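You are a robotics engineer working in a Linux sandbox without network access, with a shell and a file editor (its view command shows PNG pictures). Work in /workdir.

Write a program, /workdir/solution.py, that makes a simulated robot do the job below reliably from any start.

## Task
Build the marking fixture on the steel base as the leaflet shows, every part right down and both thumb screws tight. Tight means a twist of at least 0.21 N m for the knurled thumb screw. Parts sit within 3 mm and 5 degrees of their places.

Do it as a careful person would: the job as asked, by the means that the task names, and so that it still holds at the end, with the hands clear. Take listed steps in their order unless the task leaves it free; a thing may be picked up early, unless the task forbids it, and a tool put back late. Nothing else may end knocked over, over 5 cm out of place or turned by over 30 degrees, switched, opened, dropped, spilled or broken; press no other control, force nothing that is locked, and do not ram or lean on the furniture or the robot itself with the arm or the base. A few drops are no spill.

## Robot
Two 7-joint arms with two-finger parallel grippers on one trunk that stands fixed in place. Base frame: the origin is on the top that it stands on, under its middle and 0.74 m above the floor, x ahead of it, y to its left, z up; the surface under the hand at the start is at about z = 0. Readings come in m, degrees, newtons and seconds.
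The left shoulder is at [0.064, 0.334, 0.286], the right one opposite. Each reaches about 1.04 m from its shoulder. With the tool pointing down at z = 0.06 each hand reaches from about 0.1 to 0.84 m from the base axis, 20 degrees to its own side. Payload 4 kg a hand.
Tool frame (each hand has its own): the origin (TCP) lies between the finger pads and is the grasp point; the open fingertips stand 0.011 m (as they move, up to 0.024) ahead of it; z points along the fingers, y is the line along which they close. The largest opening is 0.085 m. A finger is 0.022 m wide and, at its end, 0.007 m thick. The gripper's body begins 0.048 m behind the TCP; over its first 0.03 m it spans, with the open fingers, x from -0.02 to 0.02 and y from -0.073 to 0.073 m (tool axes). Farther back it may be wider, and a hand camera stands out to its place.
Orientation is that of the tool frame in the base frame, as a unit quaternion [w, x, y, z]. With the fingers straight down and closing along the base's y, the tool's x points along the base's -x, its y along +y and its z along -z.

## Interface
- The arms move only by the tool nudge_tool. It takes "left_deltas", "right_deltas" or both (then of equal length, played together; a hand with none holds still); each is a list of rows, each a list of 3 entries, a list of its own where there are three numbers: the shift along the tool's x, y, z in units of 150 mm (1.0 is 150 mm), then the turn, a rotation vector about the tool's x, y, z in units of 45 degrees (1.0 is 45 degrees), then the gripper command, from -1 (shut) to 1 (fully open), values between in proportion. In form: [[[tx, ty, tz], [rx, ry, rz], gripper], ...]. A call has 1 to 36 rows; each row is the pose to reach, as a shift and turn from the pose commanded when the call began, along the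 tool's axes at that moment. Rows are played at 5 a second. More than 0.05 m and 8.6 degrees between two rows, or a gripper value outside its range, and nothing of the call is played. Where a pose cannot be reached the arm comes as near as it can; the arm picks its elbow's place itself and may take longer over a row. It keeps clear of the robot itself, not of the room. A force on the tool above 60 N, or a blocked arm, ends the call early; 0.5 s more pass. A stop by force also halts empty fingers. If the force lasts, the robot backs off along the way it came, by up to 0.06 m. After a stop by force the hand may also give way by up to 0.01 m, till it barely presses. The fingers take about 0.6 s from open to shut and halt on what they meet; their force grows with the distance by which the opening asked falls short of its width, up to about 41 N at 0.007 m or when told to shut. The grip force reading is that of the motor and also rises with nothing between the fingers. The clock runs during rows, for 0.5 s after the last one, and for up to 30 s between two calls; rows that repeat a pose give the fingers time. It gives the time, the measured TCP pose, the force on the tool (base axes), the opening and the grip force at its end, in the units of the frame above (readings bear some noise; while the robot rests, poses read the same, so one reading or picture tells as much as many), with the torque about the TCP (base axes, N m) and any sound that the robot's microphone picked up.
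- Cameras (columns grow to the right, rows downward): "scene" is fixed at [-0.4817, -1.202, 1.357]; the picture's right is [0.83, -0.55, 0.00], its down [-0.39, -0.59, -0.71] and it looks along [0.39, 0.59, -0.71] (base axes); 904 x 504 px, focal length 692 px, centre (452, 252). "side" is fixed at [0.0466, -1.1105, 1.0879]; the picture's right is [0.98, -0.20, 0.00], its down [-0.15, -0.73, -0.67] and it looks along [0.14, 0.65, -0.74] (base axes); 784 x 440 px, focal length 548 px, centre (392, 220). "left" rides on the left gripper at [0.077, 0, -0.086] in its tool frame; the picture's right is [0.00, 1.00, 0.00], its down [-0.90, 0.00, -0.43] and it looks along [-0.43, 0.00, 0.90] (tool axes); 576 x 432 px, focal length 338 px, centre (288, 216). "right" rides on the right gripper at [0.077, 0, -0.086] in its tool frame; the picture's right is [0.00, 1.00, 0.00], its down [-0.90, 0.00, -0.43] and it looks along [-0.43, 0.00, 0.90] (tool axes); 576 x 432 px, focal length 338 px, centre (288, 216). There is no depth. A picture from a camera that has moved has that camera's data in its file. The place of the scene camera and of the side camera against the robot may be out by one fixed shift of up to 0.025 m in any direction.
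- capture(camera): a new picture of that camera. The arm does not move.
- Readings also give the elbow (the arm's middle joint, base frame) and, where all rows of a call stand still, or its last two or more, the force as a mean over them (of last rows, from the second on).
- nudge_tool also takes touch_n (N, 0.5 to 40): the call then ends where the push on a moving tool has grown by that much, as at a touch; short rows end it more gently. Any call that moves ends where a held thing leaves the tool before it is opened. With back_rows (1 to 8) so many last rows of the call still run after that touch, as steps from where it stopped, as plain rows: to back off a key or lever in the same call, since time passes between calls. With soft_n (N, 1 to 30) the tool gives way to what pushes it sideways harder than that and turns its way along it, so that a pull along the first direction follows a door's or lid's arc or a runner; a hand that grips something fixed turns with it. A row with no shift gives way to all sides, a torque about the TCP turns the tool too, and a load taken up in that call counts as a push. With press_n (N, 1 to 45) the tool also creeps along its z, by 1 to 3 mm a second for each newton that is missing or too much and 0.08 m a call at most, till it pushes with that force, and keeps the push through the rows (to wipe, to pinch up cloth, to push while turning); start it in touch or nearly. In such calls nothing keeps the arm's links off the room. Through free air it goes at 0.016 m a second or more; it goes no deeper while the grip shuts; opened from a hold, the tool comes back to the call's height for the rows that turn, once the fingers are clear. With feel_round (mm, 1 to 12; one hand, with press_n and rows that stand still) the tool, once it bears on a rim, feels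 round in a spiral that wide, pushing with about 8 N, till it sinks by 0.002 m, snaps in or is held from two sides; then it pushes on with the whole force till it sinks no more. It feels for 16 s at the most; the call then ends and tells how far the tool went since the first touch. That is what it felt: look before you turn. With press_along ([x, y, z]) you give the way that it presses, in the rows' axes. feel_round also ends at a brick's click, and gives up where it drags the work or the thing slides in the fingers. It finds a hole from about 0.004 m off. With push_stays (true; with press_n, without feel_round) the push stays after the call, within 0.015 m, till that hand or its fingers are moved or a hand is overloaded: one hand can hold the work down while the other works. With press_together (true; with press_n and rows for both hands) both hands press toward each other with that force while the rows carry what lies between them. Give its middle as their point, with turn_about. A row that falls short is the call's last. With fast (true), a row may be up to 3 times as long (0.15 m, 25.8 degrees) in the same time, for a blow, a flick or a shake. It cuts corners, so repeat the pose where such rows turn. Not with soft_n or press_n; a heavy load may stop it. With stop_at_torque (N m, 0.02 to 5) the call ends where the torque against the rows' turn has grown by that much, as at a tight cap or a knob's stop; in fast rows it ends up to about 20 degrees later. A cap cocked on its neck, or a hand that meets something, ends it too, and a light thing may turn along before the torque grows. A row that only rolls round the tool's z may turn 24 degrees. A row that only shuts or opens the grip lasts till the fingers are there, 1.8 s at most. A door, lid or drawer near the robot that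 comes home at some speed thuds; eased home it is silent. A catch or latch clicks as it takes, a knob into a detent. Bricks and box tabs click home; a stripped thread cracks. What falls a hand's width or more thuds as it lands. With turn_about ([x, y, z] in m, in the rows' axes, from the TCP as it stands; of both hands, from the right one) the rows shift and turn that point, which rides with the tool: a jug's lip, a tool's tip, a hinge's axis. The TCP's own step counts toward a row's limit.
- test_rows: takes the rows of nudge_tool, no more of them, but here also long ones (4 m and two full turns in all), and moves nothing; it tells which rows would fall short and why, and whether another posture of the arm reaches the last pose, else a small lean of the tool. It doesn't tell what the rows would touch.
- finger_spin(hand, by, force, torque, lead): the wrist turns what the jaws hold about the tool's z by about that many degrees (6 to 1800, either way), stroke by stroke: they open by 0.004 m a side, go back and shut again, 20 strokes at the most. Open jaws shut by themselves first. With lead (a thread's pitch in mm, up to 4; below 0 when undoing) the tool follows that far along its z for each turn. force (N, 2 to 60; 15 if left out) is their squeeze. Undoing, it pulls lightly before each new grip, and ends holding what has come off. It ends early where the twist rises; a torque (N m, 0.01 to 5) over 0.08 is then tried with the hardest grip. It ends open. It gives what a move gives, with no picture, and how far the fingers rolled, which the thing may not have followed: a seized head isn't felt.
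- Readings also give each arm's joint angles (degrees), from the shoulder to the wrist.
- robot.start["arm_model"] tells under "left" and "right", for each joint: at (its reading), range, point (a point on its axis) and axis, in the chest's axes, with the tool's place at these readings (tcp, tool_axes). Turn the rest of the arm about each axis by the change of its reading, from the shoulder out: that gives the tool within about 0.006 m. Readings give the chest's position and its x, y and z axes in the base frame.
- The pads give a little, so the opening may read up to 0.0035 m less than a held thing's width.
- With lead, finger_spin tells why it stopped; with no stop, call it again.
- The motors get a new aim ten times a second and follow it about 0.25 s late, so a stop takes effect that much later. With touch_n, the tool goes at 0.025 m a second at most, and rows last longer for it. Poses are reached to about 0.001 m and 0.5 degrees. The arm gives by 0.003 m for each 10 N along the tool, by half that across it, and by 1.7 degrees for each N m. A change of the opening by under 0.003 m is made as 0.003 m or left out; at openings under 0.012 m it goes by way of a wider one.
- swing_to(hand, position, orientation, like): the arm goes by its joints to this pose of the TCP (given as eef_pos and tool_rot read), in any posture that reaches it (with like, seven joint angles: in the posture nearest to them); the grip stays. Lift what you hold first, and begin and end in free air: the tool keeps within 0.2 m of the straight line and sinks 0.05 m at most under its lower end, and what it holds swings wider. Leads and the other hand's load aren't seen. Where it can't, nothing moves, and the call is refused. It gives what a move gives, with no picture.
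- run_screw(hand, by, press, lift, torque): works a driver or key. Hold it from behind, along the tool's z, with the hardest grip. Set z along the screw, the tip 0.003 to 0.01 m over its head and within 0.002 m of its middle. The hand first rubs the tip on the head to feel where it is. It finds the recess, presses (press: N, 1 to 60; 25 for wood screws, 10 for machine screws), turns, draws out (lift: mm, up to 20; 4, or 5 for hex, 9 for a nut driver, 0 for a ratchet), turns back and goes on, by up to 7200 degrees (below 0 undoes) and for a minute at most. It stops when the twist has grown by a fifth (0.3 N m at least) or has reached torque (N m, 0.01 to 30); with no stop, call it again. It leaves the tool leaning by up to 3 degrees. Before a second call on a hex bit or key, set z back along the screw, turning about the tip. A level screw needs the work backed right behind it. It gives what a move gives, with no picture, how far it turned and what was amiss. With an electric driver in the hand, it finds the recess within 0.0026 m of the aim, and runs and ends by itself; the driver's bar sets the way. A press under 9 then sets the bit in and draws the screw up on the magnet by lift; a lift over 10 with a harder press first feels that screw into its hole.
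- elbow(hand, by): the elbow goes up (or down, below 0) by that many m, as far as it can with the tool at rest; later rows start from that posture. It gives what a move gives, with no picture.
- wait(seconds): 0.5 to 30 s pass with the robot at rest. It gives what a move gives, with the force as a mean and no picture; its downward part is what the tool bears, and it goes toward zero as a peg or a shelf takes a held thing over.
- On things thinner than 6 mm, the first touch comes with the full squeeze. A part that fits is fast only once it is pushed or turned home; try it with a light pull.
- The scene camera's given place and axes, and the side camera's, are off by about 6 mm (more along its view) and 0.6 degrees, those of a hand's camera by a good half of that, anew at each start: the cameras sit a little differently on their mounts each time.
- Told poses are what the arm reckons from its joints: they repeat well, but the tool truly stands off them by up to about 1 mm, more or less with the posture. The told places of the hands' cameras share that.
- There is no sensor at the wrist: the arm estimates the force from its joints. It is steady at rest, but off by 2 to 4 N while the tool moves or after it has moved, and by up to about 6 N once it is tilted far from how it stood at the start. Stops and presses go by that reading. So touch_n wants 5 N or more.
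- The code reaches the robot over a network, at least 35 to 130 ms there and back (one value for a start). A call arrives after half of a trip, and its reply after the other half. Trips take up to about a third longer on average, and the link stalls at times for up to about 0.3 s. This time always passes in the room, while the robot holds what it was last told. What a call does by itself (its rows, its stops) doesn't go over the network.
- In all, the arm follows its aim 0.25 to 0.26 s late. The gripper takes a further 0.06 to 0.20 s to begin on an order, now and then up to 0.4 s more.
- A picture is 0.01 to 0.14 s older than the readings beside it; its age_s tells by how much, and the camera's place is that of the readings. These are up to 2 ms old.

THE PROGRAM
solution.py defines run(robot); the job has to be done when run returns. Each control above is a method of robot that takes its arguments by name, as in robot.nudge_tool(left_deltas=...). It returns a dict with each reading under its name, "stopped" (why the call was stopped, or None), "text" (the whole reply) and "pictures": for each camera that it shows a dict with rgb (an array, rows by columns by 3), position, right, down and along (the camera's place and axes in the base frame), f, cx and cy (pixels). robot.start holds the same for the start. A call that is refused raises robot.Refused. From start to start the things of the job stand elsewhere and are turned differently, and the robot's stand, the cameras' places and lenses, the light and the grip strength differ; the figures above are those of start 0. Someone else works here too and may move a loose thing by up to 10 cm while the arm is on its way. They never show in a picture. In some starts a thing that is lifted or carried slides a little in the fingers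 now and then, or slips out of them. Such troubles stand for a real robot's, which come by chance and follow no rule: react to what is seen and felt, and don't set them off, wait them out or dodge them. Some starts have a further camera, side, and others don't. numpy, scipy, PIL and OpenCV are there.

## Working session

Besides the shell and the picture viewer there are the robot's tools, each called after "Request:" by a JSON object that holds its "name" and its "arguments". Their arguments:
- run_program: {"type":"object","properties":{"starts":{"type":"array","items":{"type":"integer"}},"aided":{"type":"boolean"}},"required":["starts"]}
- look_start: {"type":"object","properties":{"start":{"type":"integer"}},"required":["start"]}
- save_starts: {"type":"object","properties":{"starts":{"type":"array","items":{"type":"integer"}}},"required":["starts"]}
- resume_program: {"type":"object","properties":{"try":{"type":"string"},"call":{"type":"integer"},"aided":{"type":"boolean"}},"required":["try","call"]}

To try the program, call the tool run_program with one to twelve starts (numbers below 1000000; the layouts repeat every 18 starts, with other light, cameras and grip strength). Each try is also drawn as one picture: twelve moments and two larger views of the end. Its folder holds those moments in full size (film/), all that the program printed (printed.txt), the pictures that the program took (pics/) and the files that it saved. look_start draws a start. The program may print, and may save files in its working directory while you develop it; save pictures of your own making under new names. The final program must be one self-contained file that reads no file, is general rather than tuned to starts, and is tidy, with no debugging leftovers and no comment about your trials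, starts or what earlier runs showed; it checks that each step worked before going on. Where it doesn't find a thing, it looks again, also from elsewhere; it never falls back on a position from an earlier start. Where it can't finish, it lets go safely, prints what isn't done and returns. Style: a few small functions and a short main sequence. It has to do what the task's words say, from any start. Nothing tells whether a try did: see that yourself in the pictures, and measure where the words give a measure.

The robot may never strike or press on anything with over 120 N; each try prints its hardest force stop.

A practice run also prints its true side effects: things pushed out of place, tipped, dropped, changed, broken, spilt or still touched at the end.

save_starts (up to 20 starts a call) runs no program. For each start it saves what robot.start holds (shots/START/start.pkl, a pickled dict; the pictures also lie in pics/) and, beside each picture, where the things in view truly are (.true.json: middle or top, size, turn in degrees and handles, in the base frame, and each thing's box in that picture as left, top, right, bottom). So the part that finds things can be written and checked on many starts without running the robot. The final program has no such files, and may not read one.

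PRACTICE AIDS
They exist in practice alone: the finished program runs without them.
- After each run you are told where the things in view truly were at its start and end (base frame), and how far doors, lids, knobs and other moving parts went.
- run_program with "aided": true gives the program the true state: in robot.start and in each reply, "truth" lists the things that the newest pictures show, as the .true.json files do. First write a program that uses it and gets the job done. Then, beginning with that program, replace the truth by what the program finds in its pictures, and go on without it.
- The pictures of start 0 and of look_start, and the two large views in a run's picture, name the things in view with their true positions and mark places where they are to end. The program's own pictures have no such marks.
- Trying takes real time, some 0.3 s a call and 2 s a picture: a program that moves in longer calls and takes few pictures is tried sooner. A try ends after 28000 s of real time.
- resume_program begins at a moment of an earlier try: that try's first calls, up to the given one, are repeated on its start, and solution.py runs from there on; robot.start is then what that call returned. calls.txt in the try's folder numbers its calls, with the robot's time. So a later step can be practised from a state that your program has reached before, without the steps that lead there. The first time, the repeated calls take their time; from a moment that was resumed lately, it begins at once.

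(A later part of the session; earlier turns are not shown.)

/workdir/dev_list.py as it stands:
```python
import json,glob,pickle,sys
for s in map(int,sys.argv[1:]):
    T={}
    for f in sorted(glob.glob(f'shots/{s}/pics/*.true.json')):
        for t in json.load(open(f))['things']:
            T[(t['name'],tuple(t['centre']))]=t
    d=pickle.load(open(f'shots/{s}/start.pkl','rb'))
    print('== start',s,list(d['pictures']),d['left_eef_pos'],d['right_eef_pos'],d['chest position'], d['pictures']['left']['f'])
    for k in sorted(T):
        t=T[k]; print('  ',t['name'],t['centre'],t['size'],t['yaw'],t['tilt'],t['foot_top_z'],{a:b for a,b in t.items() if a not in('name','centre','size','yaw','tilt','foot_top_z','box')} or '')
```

```bash
cd /workdir; python3 dev_list.py 9 10 11 12 13 14 15 16 17
```

```text
== start 9 ['scene', 'right', 'left', 'side'] [0.4866, 0.3608, 0.3079] [0.3682, -0.0791, 0.3262] [0.0001, 0.0001, 0.2858] 338.2
   blue nest plate [0.43, 0.192, 0.017] [0.3, 0.058, 0.01] 7.0 0 [0.012, 0.022] 
   brass stop pin [0.38, 0.463, 0.019] [0.013, 0.013, 0.038] -57.0 0 [0.0, 0.038] 
   brass stop pin [0.52, 0.291, 0.019] [0.013, 0.013, 0.038] -151.0 0 [0.0, 0.038] 
   brass stop pin [0.649, 0.314, 0.019] [0.013, 0.013, 0.038] -14.0 0 [0.0, 0.038] 
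   dowel pin [0.467, -0.066, 0.015] [0.012, 0.012, 0.03] 164.0 0 [0.0, 0.03] 
   dowel pin [0.574, -0.35, 0.015] [0.012, 0.012, 0.03] 94.0 0 [0.0, 0.03] 
   grooved post [0.424, -0.476, 0.046] [0.024, 0.02, 0.085] 80.0 0 [0.004, 0.089] 
   grooved post [0.434, -0.417, 0.046] [0.024, 0.02, 0.085] -100.0 0 [0.004, 0.089] 
   knurled thumb screw [0.319, -0.491, 0.018] [0.028, 0.028, 0.04] -78.0 102 [0.0, 0.036] 
   knurled thumb screw [0.356, -0.403, 0.024] [0.028, 0.028, 0.04] -100.0 0 [0.004, 0.045] 
   orange beam shield [0.293, -0.281, 0.049] [0.004, 0.232, 0.085] -90.0 0 [0.006, 0.091] 
   plate rest [0.43, 0.192, 0.006] [0.066, 0.212, 0.012] -83.0 0 [0.0, 0.012] 
   round spigot [0.176, 0.276, 0.011] [0.048, 0.048, 0.022] -65.0 0 [0.0, 0.022] 
   round spigot [0.268, 0.437, 0.011] [0.048, 0.048, 0.022] -178.0 0 [0.0, 0.022] 
   round spigot [0.521, 0.453, 0.011] [0.048, 0.048, 0.022] -65.0 0 [0.0, 0.022] 
   spigot block [0.377, 0.327, 0.008] [0.115, 0.23, 0.016] -90.0 0 [0.0, 0.016] 
== start 10 ['scene', 'right', 'left', 'side'] [0.4369, 0.1435, 0.2903] [0.5374, -0.3022, 0.2417] [-0.0002, 0.0001, 0.2859] 338.2
   blue nest plate [0.36, 0.195, 0.017] [0.3, 0.058, 0.01] 0.0 0 [0.012, 0.022] 
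   brass stop pin [0.376, 0.11, 0.019] [0.013, 0.013, 0.038] 155.0 0 [0.0, 0.038] 
   brass stop pin [0.462, -0.07, 0.019] [0.013, 0.013, 0.038] -73.0 0 [0.0, 0.038] 
   brass stop pin [0.488, -0.035, 0.019] [0.013, 0.013, 0.038] -69.0 0 [0.0, 0.038] 
   dowel pin [0.183, -0.191, 0.015] [0.012, 0.012, 0.03] 7.0 0 [0.0, 0.03] 
   dowel pin [0.273, -0.348, 0.015] [0.012, 0.012, 0.03] -20.0 0 [0.0, 0.03] 
   grooved post [0.377, -0.415, 0.046] [0.024, 0.02, 0.085] -75.0 0 [0.004, 0.089] 
   grooved post [0.392, -0.473, 0.046] [0.024, 0.02, 0.085] 105.0 0 [0.004, 0.089] 
   knurled thumb screw [0.487, -0.431, 0.014] [0.028, 0.028, 0.04] 132.0 90 [0.0, 0.028] 
   knurled thumb screw [0.557, -0.358, 0.014] [0.028, 0.028, 0.04] -101.0 90 [0.0, 0.028] 
   orange beam shield [0.382, -0.267, 0.049] [0.004, 0.232, 0.085] -79.0 0 [0.006, 0.091] 
   plate rest [0.36, 0.195, 0.006] [0.066, 0.212, 0.012] -90.0 0 [0.0, 0.012] 
   round spigot [0.091, 0.227, 0.011] [0.048, 0.048, 0.022] 127.0 0 [0.0, 0.022] 
   round spigot [0.366, 0.399, 0.013] [0.048, 0.048, 0.022] 163.0 29 [-0.011, 0.036] 
   round spigot [0.519, 0.085, 0.011] [0.048, 0.048, 0.022] -19.0 0 [0.0, 0.022] 
   shield rest [0.382, -0.267, 0.01] [0.056, 0.17, 0.019] -79.0 0 [0.0, 0.019] 
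== start 11 ['scene', 'right', 'left', 'side'] [0.4517, 0.0871, 0.3208] [0.465, -0.2816, 0.3486] [-0.0001, -0.0001, 0.2858] 338.2
   blue nest plate [0.338, 0.167, 0.017] [0.3, 0.058, 0.01] 2.0 0 [0.012, 0.022] 
   brass stop pin [0.102, 0.26, 0.019] [0.013, 0.013, 0.038] -59.0 0 [0.0, 0.038] 
   brass stop pin [0.35, 0.407, 0.019] [0.013, 0.013, 0.038] -114.0 0 [0.0, 0.038] 
   brass stop pin [0.362, 0.349, 0.019] [0.013, 0.013, 0.038] 167.0 0 [0.0, 0.038] 
   dowel pin [0.142, -0.341, 0.015] [0.012, 0.012, 0.03] -116.0 0 [0.0, 0.03] 
   dowel pin [0.431, -0.251, 0.015] [0.012, 0.012, 0.03] 126.0 0 [0.0, 0.03] 
   fixture leaflet [0.618, -0.157, 0.133] [0.42, 0.193, 0.265] -92.0 0 [0.0, 0.265] 
   grooved post [0.384, -0.536, 0.046] [0.024, 0.02, 0.085] 71.0 0 [0.004, 0.089] 
   grooved post [0.404, -0.479, 0.046] [0.024, 0.02, 0.085] -109.0 0 [0.004, 0.089] 
   knurled thumb screw [0.471, -0.336, 0.014] [0.028, 0.028, 0.04] 167.0 90 [0.0, 0.028] 
   knurled thumb screw [0.486, -0.469, 0.014] [0.028, 0.028, 0.04] 170.0 90 [0.0, 0.028] 
   orange beam shield [0.301, -0.333, 0.049] [0.004, 0.232, 0.085] -92.0 0 [0.006, 0.091] 
   plate rest [0.338, 0.167, 0.006] [0.066, 0.212, 0.012] -88.0 0 [0.0, 0.012] 
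   round spigot [0.04, 0.199, 0.011] [0.048, 0.048, 0.022] -144.0 0 [0.0, 0.022] 
   round spigot [0.375, 0.03, 0.011] [0.048, 0.048, 0.022] -168.0 0 [0.0, 0.022] 
   round spigot [0.561, 0.252, 0.011] [0.048, 0.048, 0.022] -158.0 0 [0.0, 0.022] 
== start 12 ['scene', 'right', 'left', 'side'] [0.4706, 0.2718, 0.2812] [0.4431, -0.1233, 0.3257] [0.0001, -0.0, 0.2859] 338.2
   blue nest plate [0.401, 0.192, 0.017] [0.3, 0.058, 0.01] 2.0 0 [0.012, 0.022] 
   brass stop pin [0.134, 0.076, 0.019] [0.013, 0.013, 0.038] -71.0 0 [0.0, 0.038] 
   brass stop pin [0.46, 0.039, 0.019] [0.013, 0.013, 0.038] 47.0 0 [0.0, 0.038] 
   brass stop pin [0.578, 0.35, 0.019] [0.013, 0.013, 0.038] -51.0 0 [0.0, 0.038] 
   dowel pin [0.158, -0.123, 0.015] [0.012, 0.012, 0.03] -83.0 0 [0.0, 0.03] 
   dowel pin [0.442, -0.209, 0.015] [0.012, 0.012, 0.03] 1.0 0 [0.0, 0.03] 
   grooved post [0.352, -0.394, 0.046] [0.024, 0.02, 0.085] -84.0 0 [0.004, 0.089] 
   grooved post [0.359, -0.454, 0.046] [0.024, 0.02, 0.085] 96.0 0 [0.004, 0.089] 
   knurled thumb screw [0.478, -0.428, 0.014] [0.028, 0.028, 0.04] 99.0 90 [0.0, 0.028] 
   knurled thumb screw [0.545, -0.449, 0.014] [0.028, 0.028, 0.04] 150.0 90 [0.0, 0.028] 
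   orange beam shield [0.265, -0.286, 0.049] [0.004, 0.232, 0.085] -80.0 0 [0.006, 0.091] 
   plate rest [0.401, 0.192, 0.006] [0.066, 0.212, 0.012] -88.0 0 [0.0, 0.012] 
   round spigot [0.164, 0.384, 0.011] [0.048, 0.048, 0.022] -47.0 0 [0.0, 0.022] 
   round spigot [0.312, 0.392, 0.012] [0.048, 0.048, 0.022] 147.0 18 [-0.008, 0.033] 
   round spigot [0.395, 0.474, 0.011] [0.048, 0.048, 0.022] -159.0 0 [0.0, 0.022] 
   spigot block [0.379, 0.317, 0.008] [0.115, 0.23, 0.016] -91.0 0 [0.0, 0.016] 
== start 13 ['scene', 'right', 'left', 'side'] [0.4553, 0.2968, 0.335] [0.445, -0.1131, 0.3083] [-0.0, 0.0, 0.2857] 338.2
   blue nest plate [0.353, 0.345, 0.017] [0.3, 0.058, 0.01] 0.0 0 [0.012, 0.022] 
   brass stop pin [0.34, 0.402, 0.019] [0.013, 0.013, 0.038] 33.0 0 [0.0, 0.038] 
   brass stop pin [0.363, 0.215, 0.019] [0.013, 0.013, 0.038] -37.0 0 [0.0, 0.038] 
   brass stop pin [0.486, 0.224, 0.019] [0.013, 0.013, 0.038] 156.0 0 [0.0, 0.038] 
   dowel pin [0.207, -0.361, 0.015] [0.012, 0.012, 0.03] 142.0 0 [0.0, 0.03] 
   dowel pin [0.401, -0.37, 0.015] [0.012, 0.012, 0.03] 56.0 0 [0.0, 0.03] 
   fixture leaflet [0.632, 0.051, 0.133] [0.42, 0.193, 0.265] -86.0 0 [0.0, 0.265] 
   grooved post [0.468, -0.291, 0.046] [0.024, 0.02, 0.085] 85.0 0 [0.004, 0.089] 
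   grooved post [0.473, -0.231, 0.046] [0.024, 0.02, 0.085] -95.0 0 [0.004, 0.089] 
   knurled thumb screw [0.073, -0.172, 0.014] [0.028, 0.028, 0.04] -68.0 90 [0.0, 0.028] 
   knurled thumb screw [0.235, -0.3, 0.014] [0.028, 0.028, 0.04] 121.0 90 [0.0, 0.028] 
   orange beam shield [0.355, -0.134, 0.049] [0.004, 0.232, 0.085] -83.0 0 [0.006, 0.091] 
   round spigot [0.112, 0.515, 0.011] [0.048, 0.048, 0.022] 31.0 0 [0.0, 0.022] 
   round spigot [0.427, 0.182, 0.011] [0.048, 0.048, 0.022] 154.0 0 [0.0, 0.022] 
   round spigot [0.558, 0.447, 0.011] [0.048, 0.048, 0.022] -160.0 0 [0.0, 0.022] 
   shield rest [0.355, -0.134, 0.01] [0.056, 0.17, 0.019] -83.0 0 [0.0, 0.019] 
== start 14 ['scene', 'right', 'left', 'side'] [0.4547, 0.2974, 0.3044] [0.3727, -0.0509, 0.2957] [0.0001, 0.0001, 0.286] 338.2
   blue nest plate [0.403, 0.308, 0.017] [0.3, 0.058, 0.01] 0.0 0 [0.012, 0.022] 
   brass stop pin [0.235, 0.359, 0.006] [0.013, 0.013, 0.038] 117.0 90 [-0.003, 0.015] 
   brass stop pin [0.547, 0.502, 0.019] [0.013, 0.013, 0.038] -123.0 0 [0.0, 0.038] 
   brass stop pin [0.642, 0.319, 0.019] [0.013, 0.013, 0.038] -46.0 0 [0.0, 0.038] 
   dowel pin [0.176, -0.167, 0.015] [0.012, 0.012, 0.03] -128.0 0 [0.0, 0.03] 
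   dowel pin [0.41, -0.394, 0.015] [0.012, 0.012, 0.03] -39.0 0 [0.0, 0.03] 
   grooved post [0.455, -0.334, 0.046] [0.024, 0.02, 0.085] 90.0 0 [0.004, 0.089] 
   grooved post [0.455, -0.274, 0.046] [0.024, 0.02, 0.085] -90.0 0 [0.004, 0.089] 
   knurled thumb screw [0.283, -0.42, 0.014] [0.028, 0.028, 0.04] 30.0 90 [0.0, 0.028] 
   knurled thumb screw [0.57, -0.351, 0.014] [0.028, 0.028, 0.04] 52.0 90 [0.0, 0.028] 
   orange beam shield [0.339, -0.193, 0.049] [0.004, 0.232, 0.085] -88.0 0 [0.006, 0.091] 
   plate rest [0.403, 0.308, 0.006] [0.066, 0.212, 0.012] -90.0 0 [0.0, 0.012] 
   round spigot [0.188, 0.49, 0.011] [0.048, 0.048, 0.022] -109.0 0 [0.0, 0.022] 
   round spigot [0.384, 0.226, 0.011] [0.048, 0.048, 0.022] -114.0 0 [0.0, 0.022] 
   round spigot [0.46, 0.137, 0.011] [0.048, 0.048, 0.022] 93.0 0 [0.0, 0.022] 
   shield rest [0.339, -0.193, 0.01] [0.056, 0.17, 0.019] -88.0 0 [0.0, 0.019] 
== start 15 ['scene', 'right', 'left', 'side'] [0.4503, 0.4364, 0.2406] [0.3754, -0.0206, 0.2943] [-0.0001, -0.0, 0.2857] 338.2
   blue nest plate [0.311, 0.349, 0.017] [0.3, 0.058, 0.01] 2.0 0 [0.012, 0.022] 
   brass stop pin [0.464, 0.286, 0.019] [0.013, 0.013, 0.038] 173.0 0 [0.0, 0.038] 
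   brass stop pin [0.502, 0.247, 0.019] [0.013, 0.013, 0.038] 94.0 0 [0.0, 0.038] 
   brass stop pin [0.535, 0.491, 0.019] [0.013, 0.013, 0.038] -44.0 0 [0.0, 0.038] 
   dowel pin [0.399, 0.042, 0.015] [0.012, 0.012, 0.03] 91.0 0 [0.0, 0.03] 
   dowel pin [0.546, -0.197, 0.015] [0.012, 0.012, 0.03] 121.0 0 [0.0, 0.03] 
   grooved post [0.393, -0.221, 0.046] [0.024, 0.02, 0.085] -80.0 0 [0.004, 0.089] 
   grooved post [0.403, -0.28, 0.046] [0.024, 0.02, 0.085] 100.0 0 [0.004, 0.089] 
   knurled thumb screw [0.314, -0.235, 0.024] [0.028, 0.028, 0.04] -80.0 0 [0.004, 0.045] 
   knurled thumb screw [0.449, -0.393, 0.014] [0.028, 0.028, 0.04] 57.0 90 [0.0, 0.028] 
   orange beam shield [0.338, -0.14, 0.049] [0.004, 0.232, 0.085] -92.0 0 [0.006, 0.091] 
   plate rest [0.311, 0.349, 0.006] [0.066, 0.212, 0.012] -88.0 0 [0.0, 0.012] 
   round spigot [0.219, 0.598, 0.011] [0.048, 0.048, 0.022] 33.0 0 [0.0, 0.022] 
   round spigot [0.35, 0.618, 0.011] [0.048, 0.048, 0.022] 10.0 0 [0.0, 0.022] 
   round spigot [0.399, 0.155, 0.011] [0.048, 0.048, 0.022] -138.0 0 [0.0, 0.022] 
   spigot block [0.327, 0.477, 0.008] [0.115, 0.23, 0.016] -90.0 0 [0.0, 0.016] 
== start 16 ['scene', 'right', 'left', 'side'] [0.4954, 0.2225, 0.268] [0.4266, -0.171, 0.3094] [-0.0, 0.0, 0.2857] 338.2
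   blue nest plate [0.273, 0.255, 0.017] [0.3, 0.058, 0.01] -3.0 0 [0.012, 0.022] 
   brass stop pin [0.248, 0.504, 0.019] [0.013, 0.013, 0.038] 7.0 0 [0.0, 0.038] 
   brass stop pin [0.39, 0.189, 0.019] [0.013, 0.013, 0.038] -148.0 0 [0.0, 0.038] 
   brass stop pin [0.42, 0.463, 0.019] [0.013, 0.013, 0.038] 144.0 0 [0.0, 0.038] 
   dowel pin [0.059, -0.243, 0.015] [0.012, 0.012, 0.03] 167.0 0 [0.0, 0.03] 
   dowel pin [0.397, -0.447, 0.015] [0.012, 0.012, 0.03] -18.0 0 [0.0, 0.03] 
   fixture leaflet [0.595, 0.038, 0.133] [0.42, 0.193, 0.265] -88.0 0 [0.0, 0.265] 
   grooved post [0.407, -0.393, 0.046] [0.024, 0.02, 0.085] 87.0 0 [0.004, 0.089] 
   grooved post [0.41, -0.333, 0.046] [0.024, 0.02, 0.085] -93.0 0 [0.004, 0.089] 
   knurled thumb screw [0.478, -0.482, 0.014] [0.028, 0.028, 0.04] -30.0 90 [0.0, 0.028] 
   knurled thumb screw [0.511, -0.4, 0.014] [0.028, 0.028, 0.04] -180.0 90 [0.0, 0.028] 
   orange beam shield [0.267, -0.226, 0.049] [0.004, 0.232, 0.085] -91.0 0 [0.006, 0.091] 
   round spigot [0.182, 0.474, 0.011] [0.048, 0.048, 0.022] -137.0 0 [0.0, 0.022] 
   round spigot [0.399, 0.052, 0.011] [0.048, 0.048, 0.022] -172.0 0 [0.0, 0.022] 
   round spigot [0.465, 0.524, 0.011] [0.048, 0.048, 0.022] 39.0 0 [0.0, 0.022] 
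   spigot block [0.327, 0.377, 0.008] [0.115, 0.23, 0.016] -90.0 0 [0.0, 0.016] 
== start 17 ['scene', 'right', 'left', 'side'] [0.4177, 0.3477, 0.3229] [0.3729, -0.049, 0.2967] [0.0, -0.0001, 0.2859] 338.2
   blue nest plate [0.398, 0.297, 0.017] [0.3, 0.058, 0.01] 5.0 0 [0.012, 0.022] 
   brass stop pin [0.3, 0.514, 0.019] [0.013, 0.013, 0.038] 12.0 0 [0.0, 0.038] 
   brass stop pin [0.391, 0.203, 0.019] [0.013, 0.013, 0.038] 75.0 0 [0.0, 0.038] 
   brass stop pin [0.511, 0.448, 0.019] [0.013, 0.013, 0.038] -126.0 0 [0.0, 0.038] 
   dowel pin [0.125, -0.181, 0.015] [0.012, 0.012, 0.03] 51.0 0 [0.0, 0.03] 
   dowel pin [0.218, -0.369, 0.015] [0.012, 0.012, 0.03] 79.0 0 [0.0, 0.03] 
   fixture leaflet [0.603, -0.037, 0.133] [0.42, 0.193, 0.265] -87.0 0 [0.0, 0.265] 
   grooved post [0.413, -0.281, 0.046] [0.024, 0.02, 0.085] -57.0 0 [0.004, 0.089] 
   grooved post [0.446, -0.331, 0.046] [0.024, 0.02, 0.085] 123.0 0 [0.004, 0.089] 
   knurled thumb screw [0.346, -0.325, 0.024] [0.028, 0.028, 0.04] -57.0 0 [0.004, 0.045] 
   knurled thumb screw [0.373, -0.421, 0.017] [0.028, 0.028, 0.04] -43.0 99 [-0.004, 0.038] 
   orange beam shield [0.341, -0.182, 0.049] [0.004, 0.232, 0.085] -90.0 0 [0.006, 0.091] 
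   round spigot [0.18, 0.305, 0.011] [0.048, 0.048, 0.022] 38.0 0 [0.0, 0.022] 
   round spigot [0.207, 0.538, 0.011] [0.048, 0.048, 0.022] 134.0 0 [0.0, 0.022] 
   round spigot [0.59, 0.485, 0.011] [0.048, 0.048, 0.022] 157.0 0 [0.0, 0.022] 
   shield rest [0.341, -0.182, 0.01] [0.056, 0.17, 0.019] -90.0 0 [0.0, 0.019] 
```

```bash
cd /workdir; mkdir -p v; python3 -c "
from PIL import Image
import pickle,numpy as np
for g in range(3):
    ims=[]
    for s in range(6*g,6*g+6):
        d=pickle.load(open(f'shots/{s}/start.pkl','rb'))
        ims.append(np.array(Image.fromarray(d['pictures']['scene']['rgb']).resize((904,504))))
    Image.fromarray(np.vstack([np.hstack(ims[i:i+2]) for i in (0,2,4)])).save(f'v/scenes{g}.png')
"
```

```text
(no output)
```

View /workdir/v/scenes0.png

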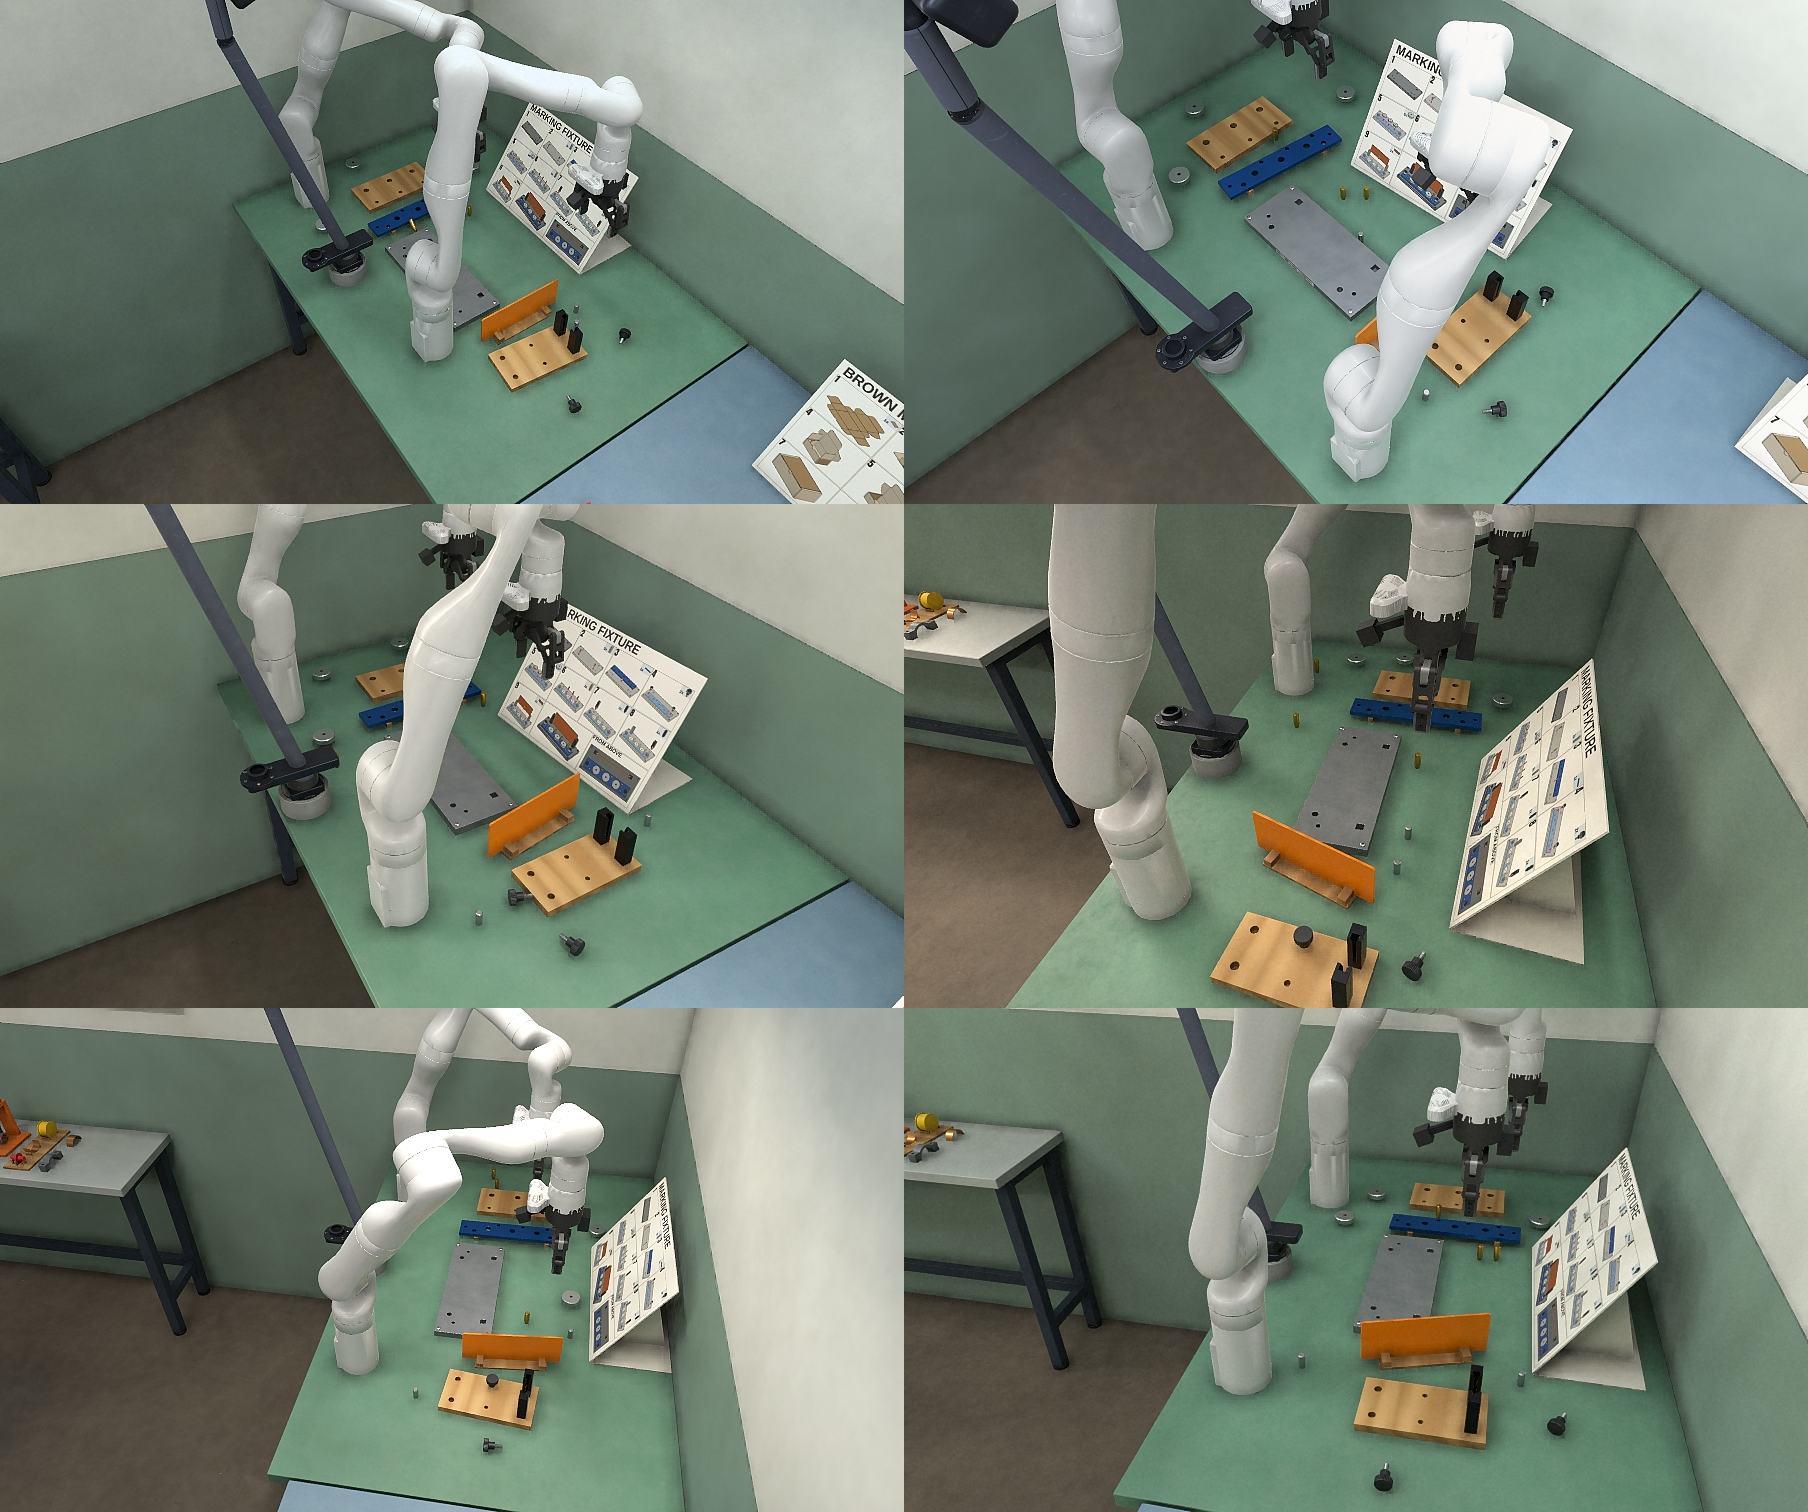

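Request:
{"name": "look_start", "arguments": {"start": 6}}

```text
time_s: 0.0
left_eef_pos: [0.4437, 0.1216, 0.2738]
left_tool_rot: [0.0, 0.0, 1.0, 0.001]
left_contact_force: [0.0, 0.0, 0.0]
left_torque: [0.0, 0.0, 0.0]
left_width: 0.0851
left_finger_force: 0.1
left_joint angles: [1.4, 24.1, -39.8, 88.3, 15.9, 73.4, 136.7]
left_elbow: [0.228, 0.3331, 0.672]
right_eef_pos: [0.492, -0.2303, 0.2577]
right_tool_rot: [0.0, 0.0, 1.0, 0.0]
right_contact_force: [0.0, 0.0, 0.0]
right_torque: [0.0, 0.0, 0.0]
right_width: 0.0851
right_finger_force: 0.0
right_joint angles: [-21.8, 30.6, -54.9, 88.7, 25.7, 74.1, 143.6]
right_elbow: [0.2519, -0.416, 0.6512]
chest position: [-0.0, -0.0001, 0.2857]
chest axes: [[1.0, -0.0004, 0.0], [0.0004, 1.0, 0.0], [0.0, 0.0, 1.0]]
pictures: runs/002_start6/pics/000_scene.png, runs/002_start6/pics/000_right.png, runs/002_start6/pics/000_left.png, runs/002_start6/pics/000_side.png
```

```bash
cd /workdir; cat > lib0.py <<'E'
import time
import numpy as np, cv2
from scipy.spatial.transform import Rotation as Rot
DOWN=np.diag([-1.,1.,-1.])
def Rz(d): return Rot.from_euler('z',d,degrees=True).as_matrix()
def Ry(d): return Rot.from_euler('y',d,degrees=True).as_matrix()
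def Rx(d): return Rot.from_euler('x',d,degrees=True).as_matrix()
class Arm:
    def __init__(s,robot,side):
        s.r=robot; s.side=side; s.grip=1.0; s.take(robot.start)
    def take(s,rep):
        s.rep=rep
        s.p=np.array(rep[s.side+'_eef_pos']); q=rep[s.side+'_tool_rot']
        s.R=Rot.from_quat([q[1],q[2],q[3],q[0]]).as_matrix()
        s.f=np.array(rep[s.side+'_contact_force']); s.w=rep[s.side+'_width']; s.j=rep[s.side+'_joint angles']
        return rep
    def go(s,p=None,R=None,grip=None,step=0.045,hold=0,**kw):
        p=s.p if p is None else np.array(p,float); R=s.R if R is None else R
        if grip is not None: s.grip=grip
        for _ in range(4):
            d=s.R.T@(p-s.p); rv=Rot.from_matrix(s.R.T@R).as_rotvec(degrees=True)
            n=max(1,int(np.ceil(np.linalg.norm(d)/step)),int(np.ceil(np.linalg.norm(rv)/8)))
            rows=[[list(d*k/n/0.15),list(rv*k/n/45),s.grip] for k in range(1,n+1)]
            rows+=[rows[-1]]*hold
            rep=s.take(s.r.nudge_tool(**{s.side+'_deltas':rows[:36]},**kw))
            if len(rows)<=36 or rep['stopped']: break
        return rep
E
cat > body.py <<'E'
def run(robot):
    print([a for a in dir(robot) if not a.startswith('_')])
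    L,Rr=Arm(robot,'left'),Arm(robot,'right')
    print(robot.start.get('truth'))
    t=time.time()
    rep=L.go([0.35,0.25,0.3],DOWN); print(rep['text'],list(rep['pictures']),rep.keys(),time.time()-t)
    for y in (-0.27,-0.145,-0.02):
      for z in (0.09,0.19):
        t=time.time()
        R=Ry(-35)@DOWN
        c=np.array([0.55+0.5*(z-0.09),y,z]); al=R@np.array([-0.43,0,0.9]); cam=c-al*0.2
        rep=Rr.go(cam-R@np.array([0.077,0,-0.086]),R); print(Rr.p,rep['stopped'],list(rep['pictures']),time.time()-t)
        if 'right' not in rep['pictures']: robot.capture(camera='right')
    for p in ([0.3,-0.15,0.2],[0.3,-0.07,0.1],[0.3,-0.23,0.12],[0.3,-0.5,0.15]):
        R=Ry(25)@DOWN
        rep=Rr.go(p,R); print(Rr.p,rep['stopped'])
        if 'right' not in rep['pictures']: robot.capture(camera='right')
    for p in ([0.28,0.1,0.2],[0.2,0.1,0.1],[0.35,0.1,0.1]):
        R=Ry(25)@DOWN
        rep=L.go(p,R); print(L.p,rep['stopped'])
        if 'left' not in rep['pictures']: robot.capture(camera='left')
E
cat lib0.py body.py > solution.py
```

```text
(no output)
```

Request:
{"name": "run_program", "arguments": {"starts": [0], "aided": true}}

```text
start 0: the program ran to its end; ended at 26 s after 27 calls; force stops 0; side effects: none; picture: runs/003_start0/film.png
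truly, at the start (base frame, m): blue nest plate middle [0.277, 0.09, 0.017], turned 0.0 degrees; dowel pin middle [0.377, -0.485, 0.015], turned 65.0 degrees; grooved post middle [0.326, -0.48, 0.046], turned -97.0 degrees; dowel pin middle [0.411, -0.445, 0.015], turned 156.0 degrees; grooved post middle [0.319, -0.54, 0.046], turned 83.0 degrees; round spigot middle [0.525, 0.17, 0.011], turned 135.0 degrees; brass stop pin middle [0.233, 0.045, 0.016], turned 46.0 degrees; round spigot middle [0.025, 0.191, 0.011], turned 48.0 degrees; brass stop pin middle [0.396, 0.002, 0.019], turned -173.0 degrees; round spigot middle [0.226, 0.387, 0.011], turned 27.0 degrees; orange beam shield middle [0.272, -0.391, 0.049], turned -90.0 degrees; knurled thumb screw middle [0.445, -0.578, 0.014], turned -154.0 degrees; knurled thumb screw middle [0.223, -0.646, 0.014], turned 79.0 degrees; plate rest middle [0.277, 0.09, 0.006], turned -90.0 degrees; fixture leaflet middle [0.598, -0.145, 0.133], turned -90.0 degrees; shield rest middle [0.272, -0.391, 0.01], turned -90.0 degrees
truly, at the end (base frame, m): blue nest plate middle [0.277, 0.09, 0.017], turned 0.0 degrees; dowel pin middle [0.377, -0.485, 0.015], turned 65.0 degrees; grooved post middle [0.326, -0.48, 0.046], turned -97.0 degrees; dowel pin middle [0.411, -0.445, 0.015], turned 156.0 degrees; grooved post middle [0.319, -0.54, 0.046], turned 83.0 degrees; round spigot middle [0.525, 0.17, 0.011], turned 135.0 degrees; brass stop pin middle [0.233, 0.045, 0.016], turned 46.0 degrees; round spigot middle [0.025, 0.191, 0.011], turned 48.0 degrees; brass stop pin middle [0.396, 0.002, 0.019], turned -173.0 degrees; round spigot middle [0.226, 0.387, 0.011], turned 27.0 degrees; orange beam shield middle [0.272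, -0.391, 0.049], turned -90.0 degrees; knurled thumb screw middle [0.445, -0.578, 0.014], turned -154.0 degrees; knurled thumb screw middle [0.223, -0.646, 0.014], turned 79.0 degrees; plate rest middle [0.277, 0.09, 0.006], turned -90.0 degrees; screw block middle [0.243, -0.501, 0.008], turned -97.0 degrees; spigot block middle [0.277, 0.227, 0.008], turned -90.0 degrees
op_z': [0.006, 0.091]}, {'name': 'knurled thumb screw', 'centre': [0.445, -0.578, 0.014], 'size': [0.028, 0.028, 0.04], 'yaw': -154.0, 'tilt': 90, 'foot_top_z': [0.0, 0.028]}, {'name': 'knurled thumb screw', 'centre': [0.223, -0.646, 0.014], 'size': [0.028, 0.028, 0.04], 'yaw': 79.0, 'tilt': 90, 'foot_top_z': [0.0, 0.028]}, {'name': 'plate rest', 'centre': [0.277, 0.09, 0.006], 'size': [0.066, 0.212, 0.012], 'yaw': -90.0, 'tilt': 0, 'foot_top_z': [0.0, 0.012]}, {'name': 'fixture leaflet', 'centre': [0.598, -0.145, 0.133], 'size': [0.42, 0.193, 0.265], 'yaw': -90.0, 'tilt': 0, 'foot_top_z': [0.0, 0.265]}, {'name': 'shield rest', 'centre': [0.272, -0.391, 0.01], 'size': [0.056, 0.17, 0.019], 'yaw': -90.0, 'tilt': 0, 'foot_top_z': [0.0, 0.019]}]
time_s: 1.9
left_eef_pos: [0.3495, 0.2506, 0.2998]
left_tool_rot: [0.0, -0.001, 1.0, -0.001]
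left_contact_force: [0.6, 0.4, 0.1]
left_torque: [-0.25, 0.1, 0.28]
left_width: 0.085
left_finger_force: 0.0
left_joint angles: [19.0, 0.1, 4.1, 108.0, -0.1, 72.0, 165.0]
left_elbow: [0.063, 0.335, 0.7069]
right_eef_pos: [0.4269, -0.444, 0.3077]
right_tool_rot: [0.0, 0.001, 1.0, 0.0]
right_contact_force: [0.0, 0.9, 0.9]
right_torque: [-0.14, -0.07, -0.06]
right_width: 0.085
right_finger_force: 0.1
right_joint angles: [22.3, 13.7, 50.4, 95.3, -10.8, 76.1, -150.1]
right_elbow: [0.159, -0.298, 0.693]
left joints allow a turn about the tool's z of: [10.0, -340.0]
chest position: [0.0001, 0.0, 0.2857]
chest axes: [[1.0, 0.0001, 0.0], [-0.0001, 1.0, 0.0], [0.0, 0.0, 1.0]] [] dict_keys(['stopped', 'text', 'time_s', 'left_eef_pos', 'left_tool_rot', 'left_contact_force', 'left_torque', 'left_width', 'left_finger_force', 'left_joint angles', 'left_elbow', 'right_eef_pos', 'right_tool_rot', 'right_contact_force', 'right_torque', 'right_width', 'right_finger_force', 'right_joint angles', 'right_elbow', "left joints allow a turn about the tool's z of", 'chest position', 'chest axes', 'truth', 'pictures']) 0.5711660385131836
[ 0.4889 -0.2703  0.1613] None [] 0.7162542343139648
[ 0.5393 -0.2697  0.2612] None [] 0.617154598236084
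[ 0.4883 -0.1449  0.1631] None [] 0.5535893440246582
[ 0.539  -0.1455  0.2625] None [] 0.3698108196258545
[ 0.4883 -0.0197  0.1609] None [] 0.3923637866973877
[ 0.538  -0.02    0.2616] None [] 0.5239157676696777
[ 0.3014 -0.1507  0.199 ] None
[ 0.299  -0.0689  0.0994] None
[ 0.2994 -0.2306  0.12  ] None
[ 0.3023 -0.4989  0.1514] None
[0.2799 0.0996 0.1993] None
[0.1993 0.1005 0.1   ] None
[0.3509 0.0998 0.1009] None
```

```bash
cd /workdir; ls -R runs/003_start0 | head -80; head -c 600 runs/003_start0/printed.txt; cat runs/003_start0/calls.txt | cut -c1-200 | head; python3 -c "
from PIL import Image
import glob,numpy as np
fs=sorted(glob.glob('runs/003_start0/pics/*.png'))
fs=[f for f in fs if '000_' not in f]
print(fs)
ims=[np.array(Image.open(f).convert('RGB'))[::-1,::-1] for f in fs]
Image.fromarray(np.vstack([np.hstack([ims[5],ims[3],ims[1]]),np.hstack([ims[4],ims[2],ims[0]])])).save('v/leaf.png')
ims.append(ims[-1]*0);ims.append(ims[-1]*0)
Image.fromarray(np.vstack([np.hstack(ims[6:9]),np.hstack(ims[9:12]),np.hstack(ims[12:15])])).save('v/parts.png')
"
```

```text
runs/003_start0:
calls.txt
film
film.png
pics
printed.txt
solution.py

runs/003_start0/film:
00_0s.png
01_0s.png
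02_7s.png
03_7s.png
04_12s.png
05_12s.png
06_18s.png
07_18s.png
08_24s.png
09_24s.png
10_26s.png
11_26s.png

runs/003_start0/pics:
000_left.json
000_left.png
000_right.json
000_right.png
000_scene.json
000_scene.png
000_side.json
000_side.png
003_right.json
003_right.png
006_right.json
006_right.png
008_right.json
008_right.png
010_right.json
010_right.png
012_right.json
012_right.png
015_right.json
015_right.png
017_right.json
017_right.png
020_right.json
020_right.png
022_right.json
022_right.png
024_right.json
024_right.png
027_left.json
027_left.png
029_left.json
029_left.png
031_left.json
031_left.png
['Refused', 'start']
[{'name': 'blue nest plate', 'centre': [0.277, 0.09, 0.017], 'size': [0.3, 0.058, 0.01], 'yaw': 0.0, 'tilt': 0, 'foot_top_z': [0.012, 0.022]}, {'name': 'dowel pin', 'centre': [0.377, -0.485, 0.015], 'size': [0.012, 0.012, 0.03], 'yaw': 65.0, 'tilt': 0, 'foot_top_z': [0.0, 0.03]}, {'name': 'grooved post', 'centre': [0.326, -0.48, 0.046], 'size': [0.024, 0.02, 0.085], 'yaw': -97.0, 'tilt': 0, 'foot_top_z': [0.004, 0.089]}, {'name': 'dowel pin', 'centre': [0.411, -0.445, 0.015], 'size': [0.012, 0.012, 0.03], 'yaw': 156.0, 'tilt': 0, 'foot_top_z': [0.0, 0.03]}, {'name': 'groov1 1.9 s nudge_tool
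2 4.5 s nudge_tool
3 4.5 s capture
4 6.7 s nudge_tool
5 6.7 s capture
6 8.8 s nudge_tool
7 8.9 s capture
8 10.2 s nudge_tool
9 10.2 s capture
10 11.6 s nudge_tool
['runs/003_start0/pics/003_right.png', 'runs/003_start0/pics/006_right.png', 'runs/003_start0/pics/008_right.png', 'runs/003_start0/pics/010_right.png', 'runs/003_start0/pics/012_right.png', 'runs/003_start0/pics/015_right.png', 'runs/003_start0/pics/017_right.png', 'runs/003_start0/pics/020_right.png', 'runs/003_start0/pics/022_right.png', 'runs/003_start0/pics/024_right.png', 'runs/003_start0/pics/027_left.png', 'runs/003_start0/pics/029_left.png', 'runs/003_start0/pics/031_left.png']
```

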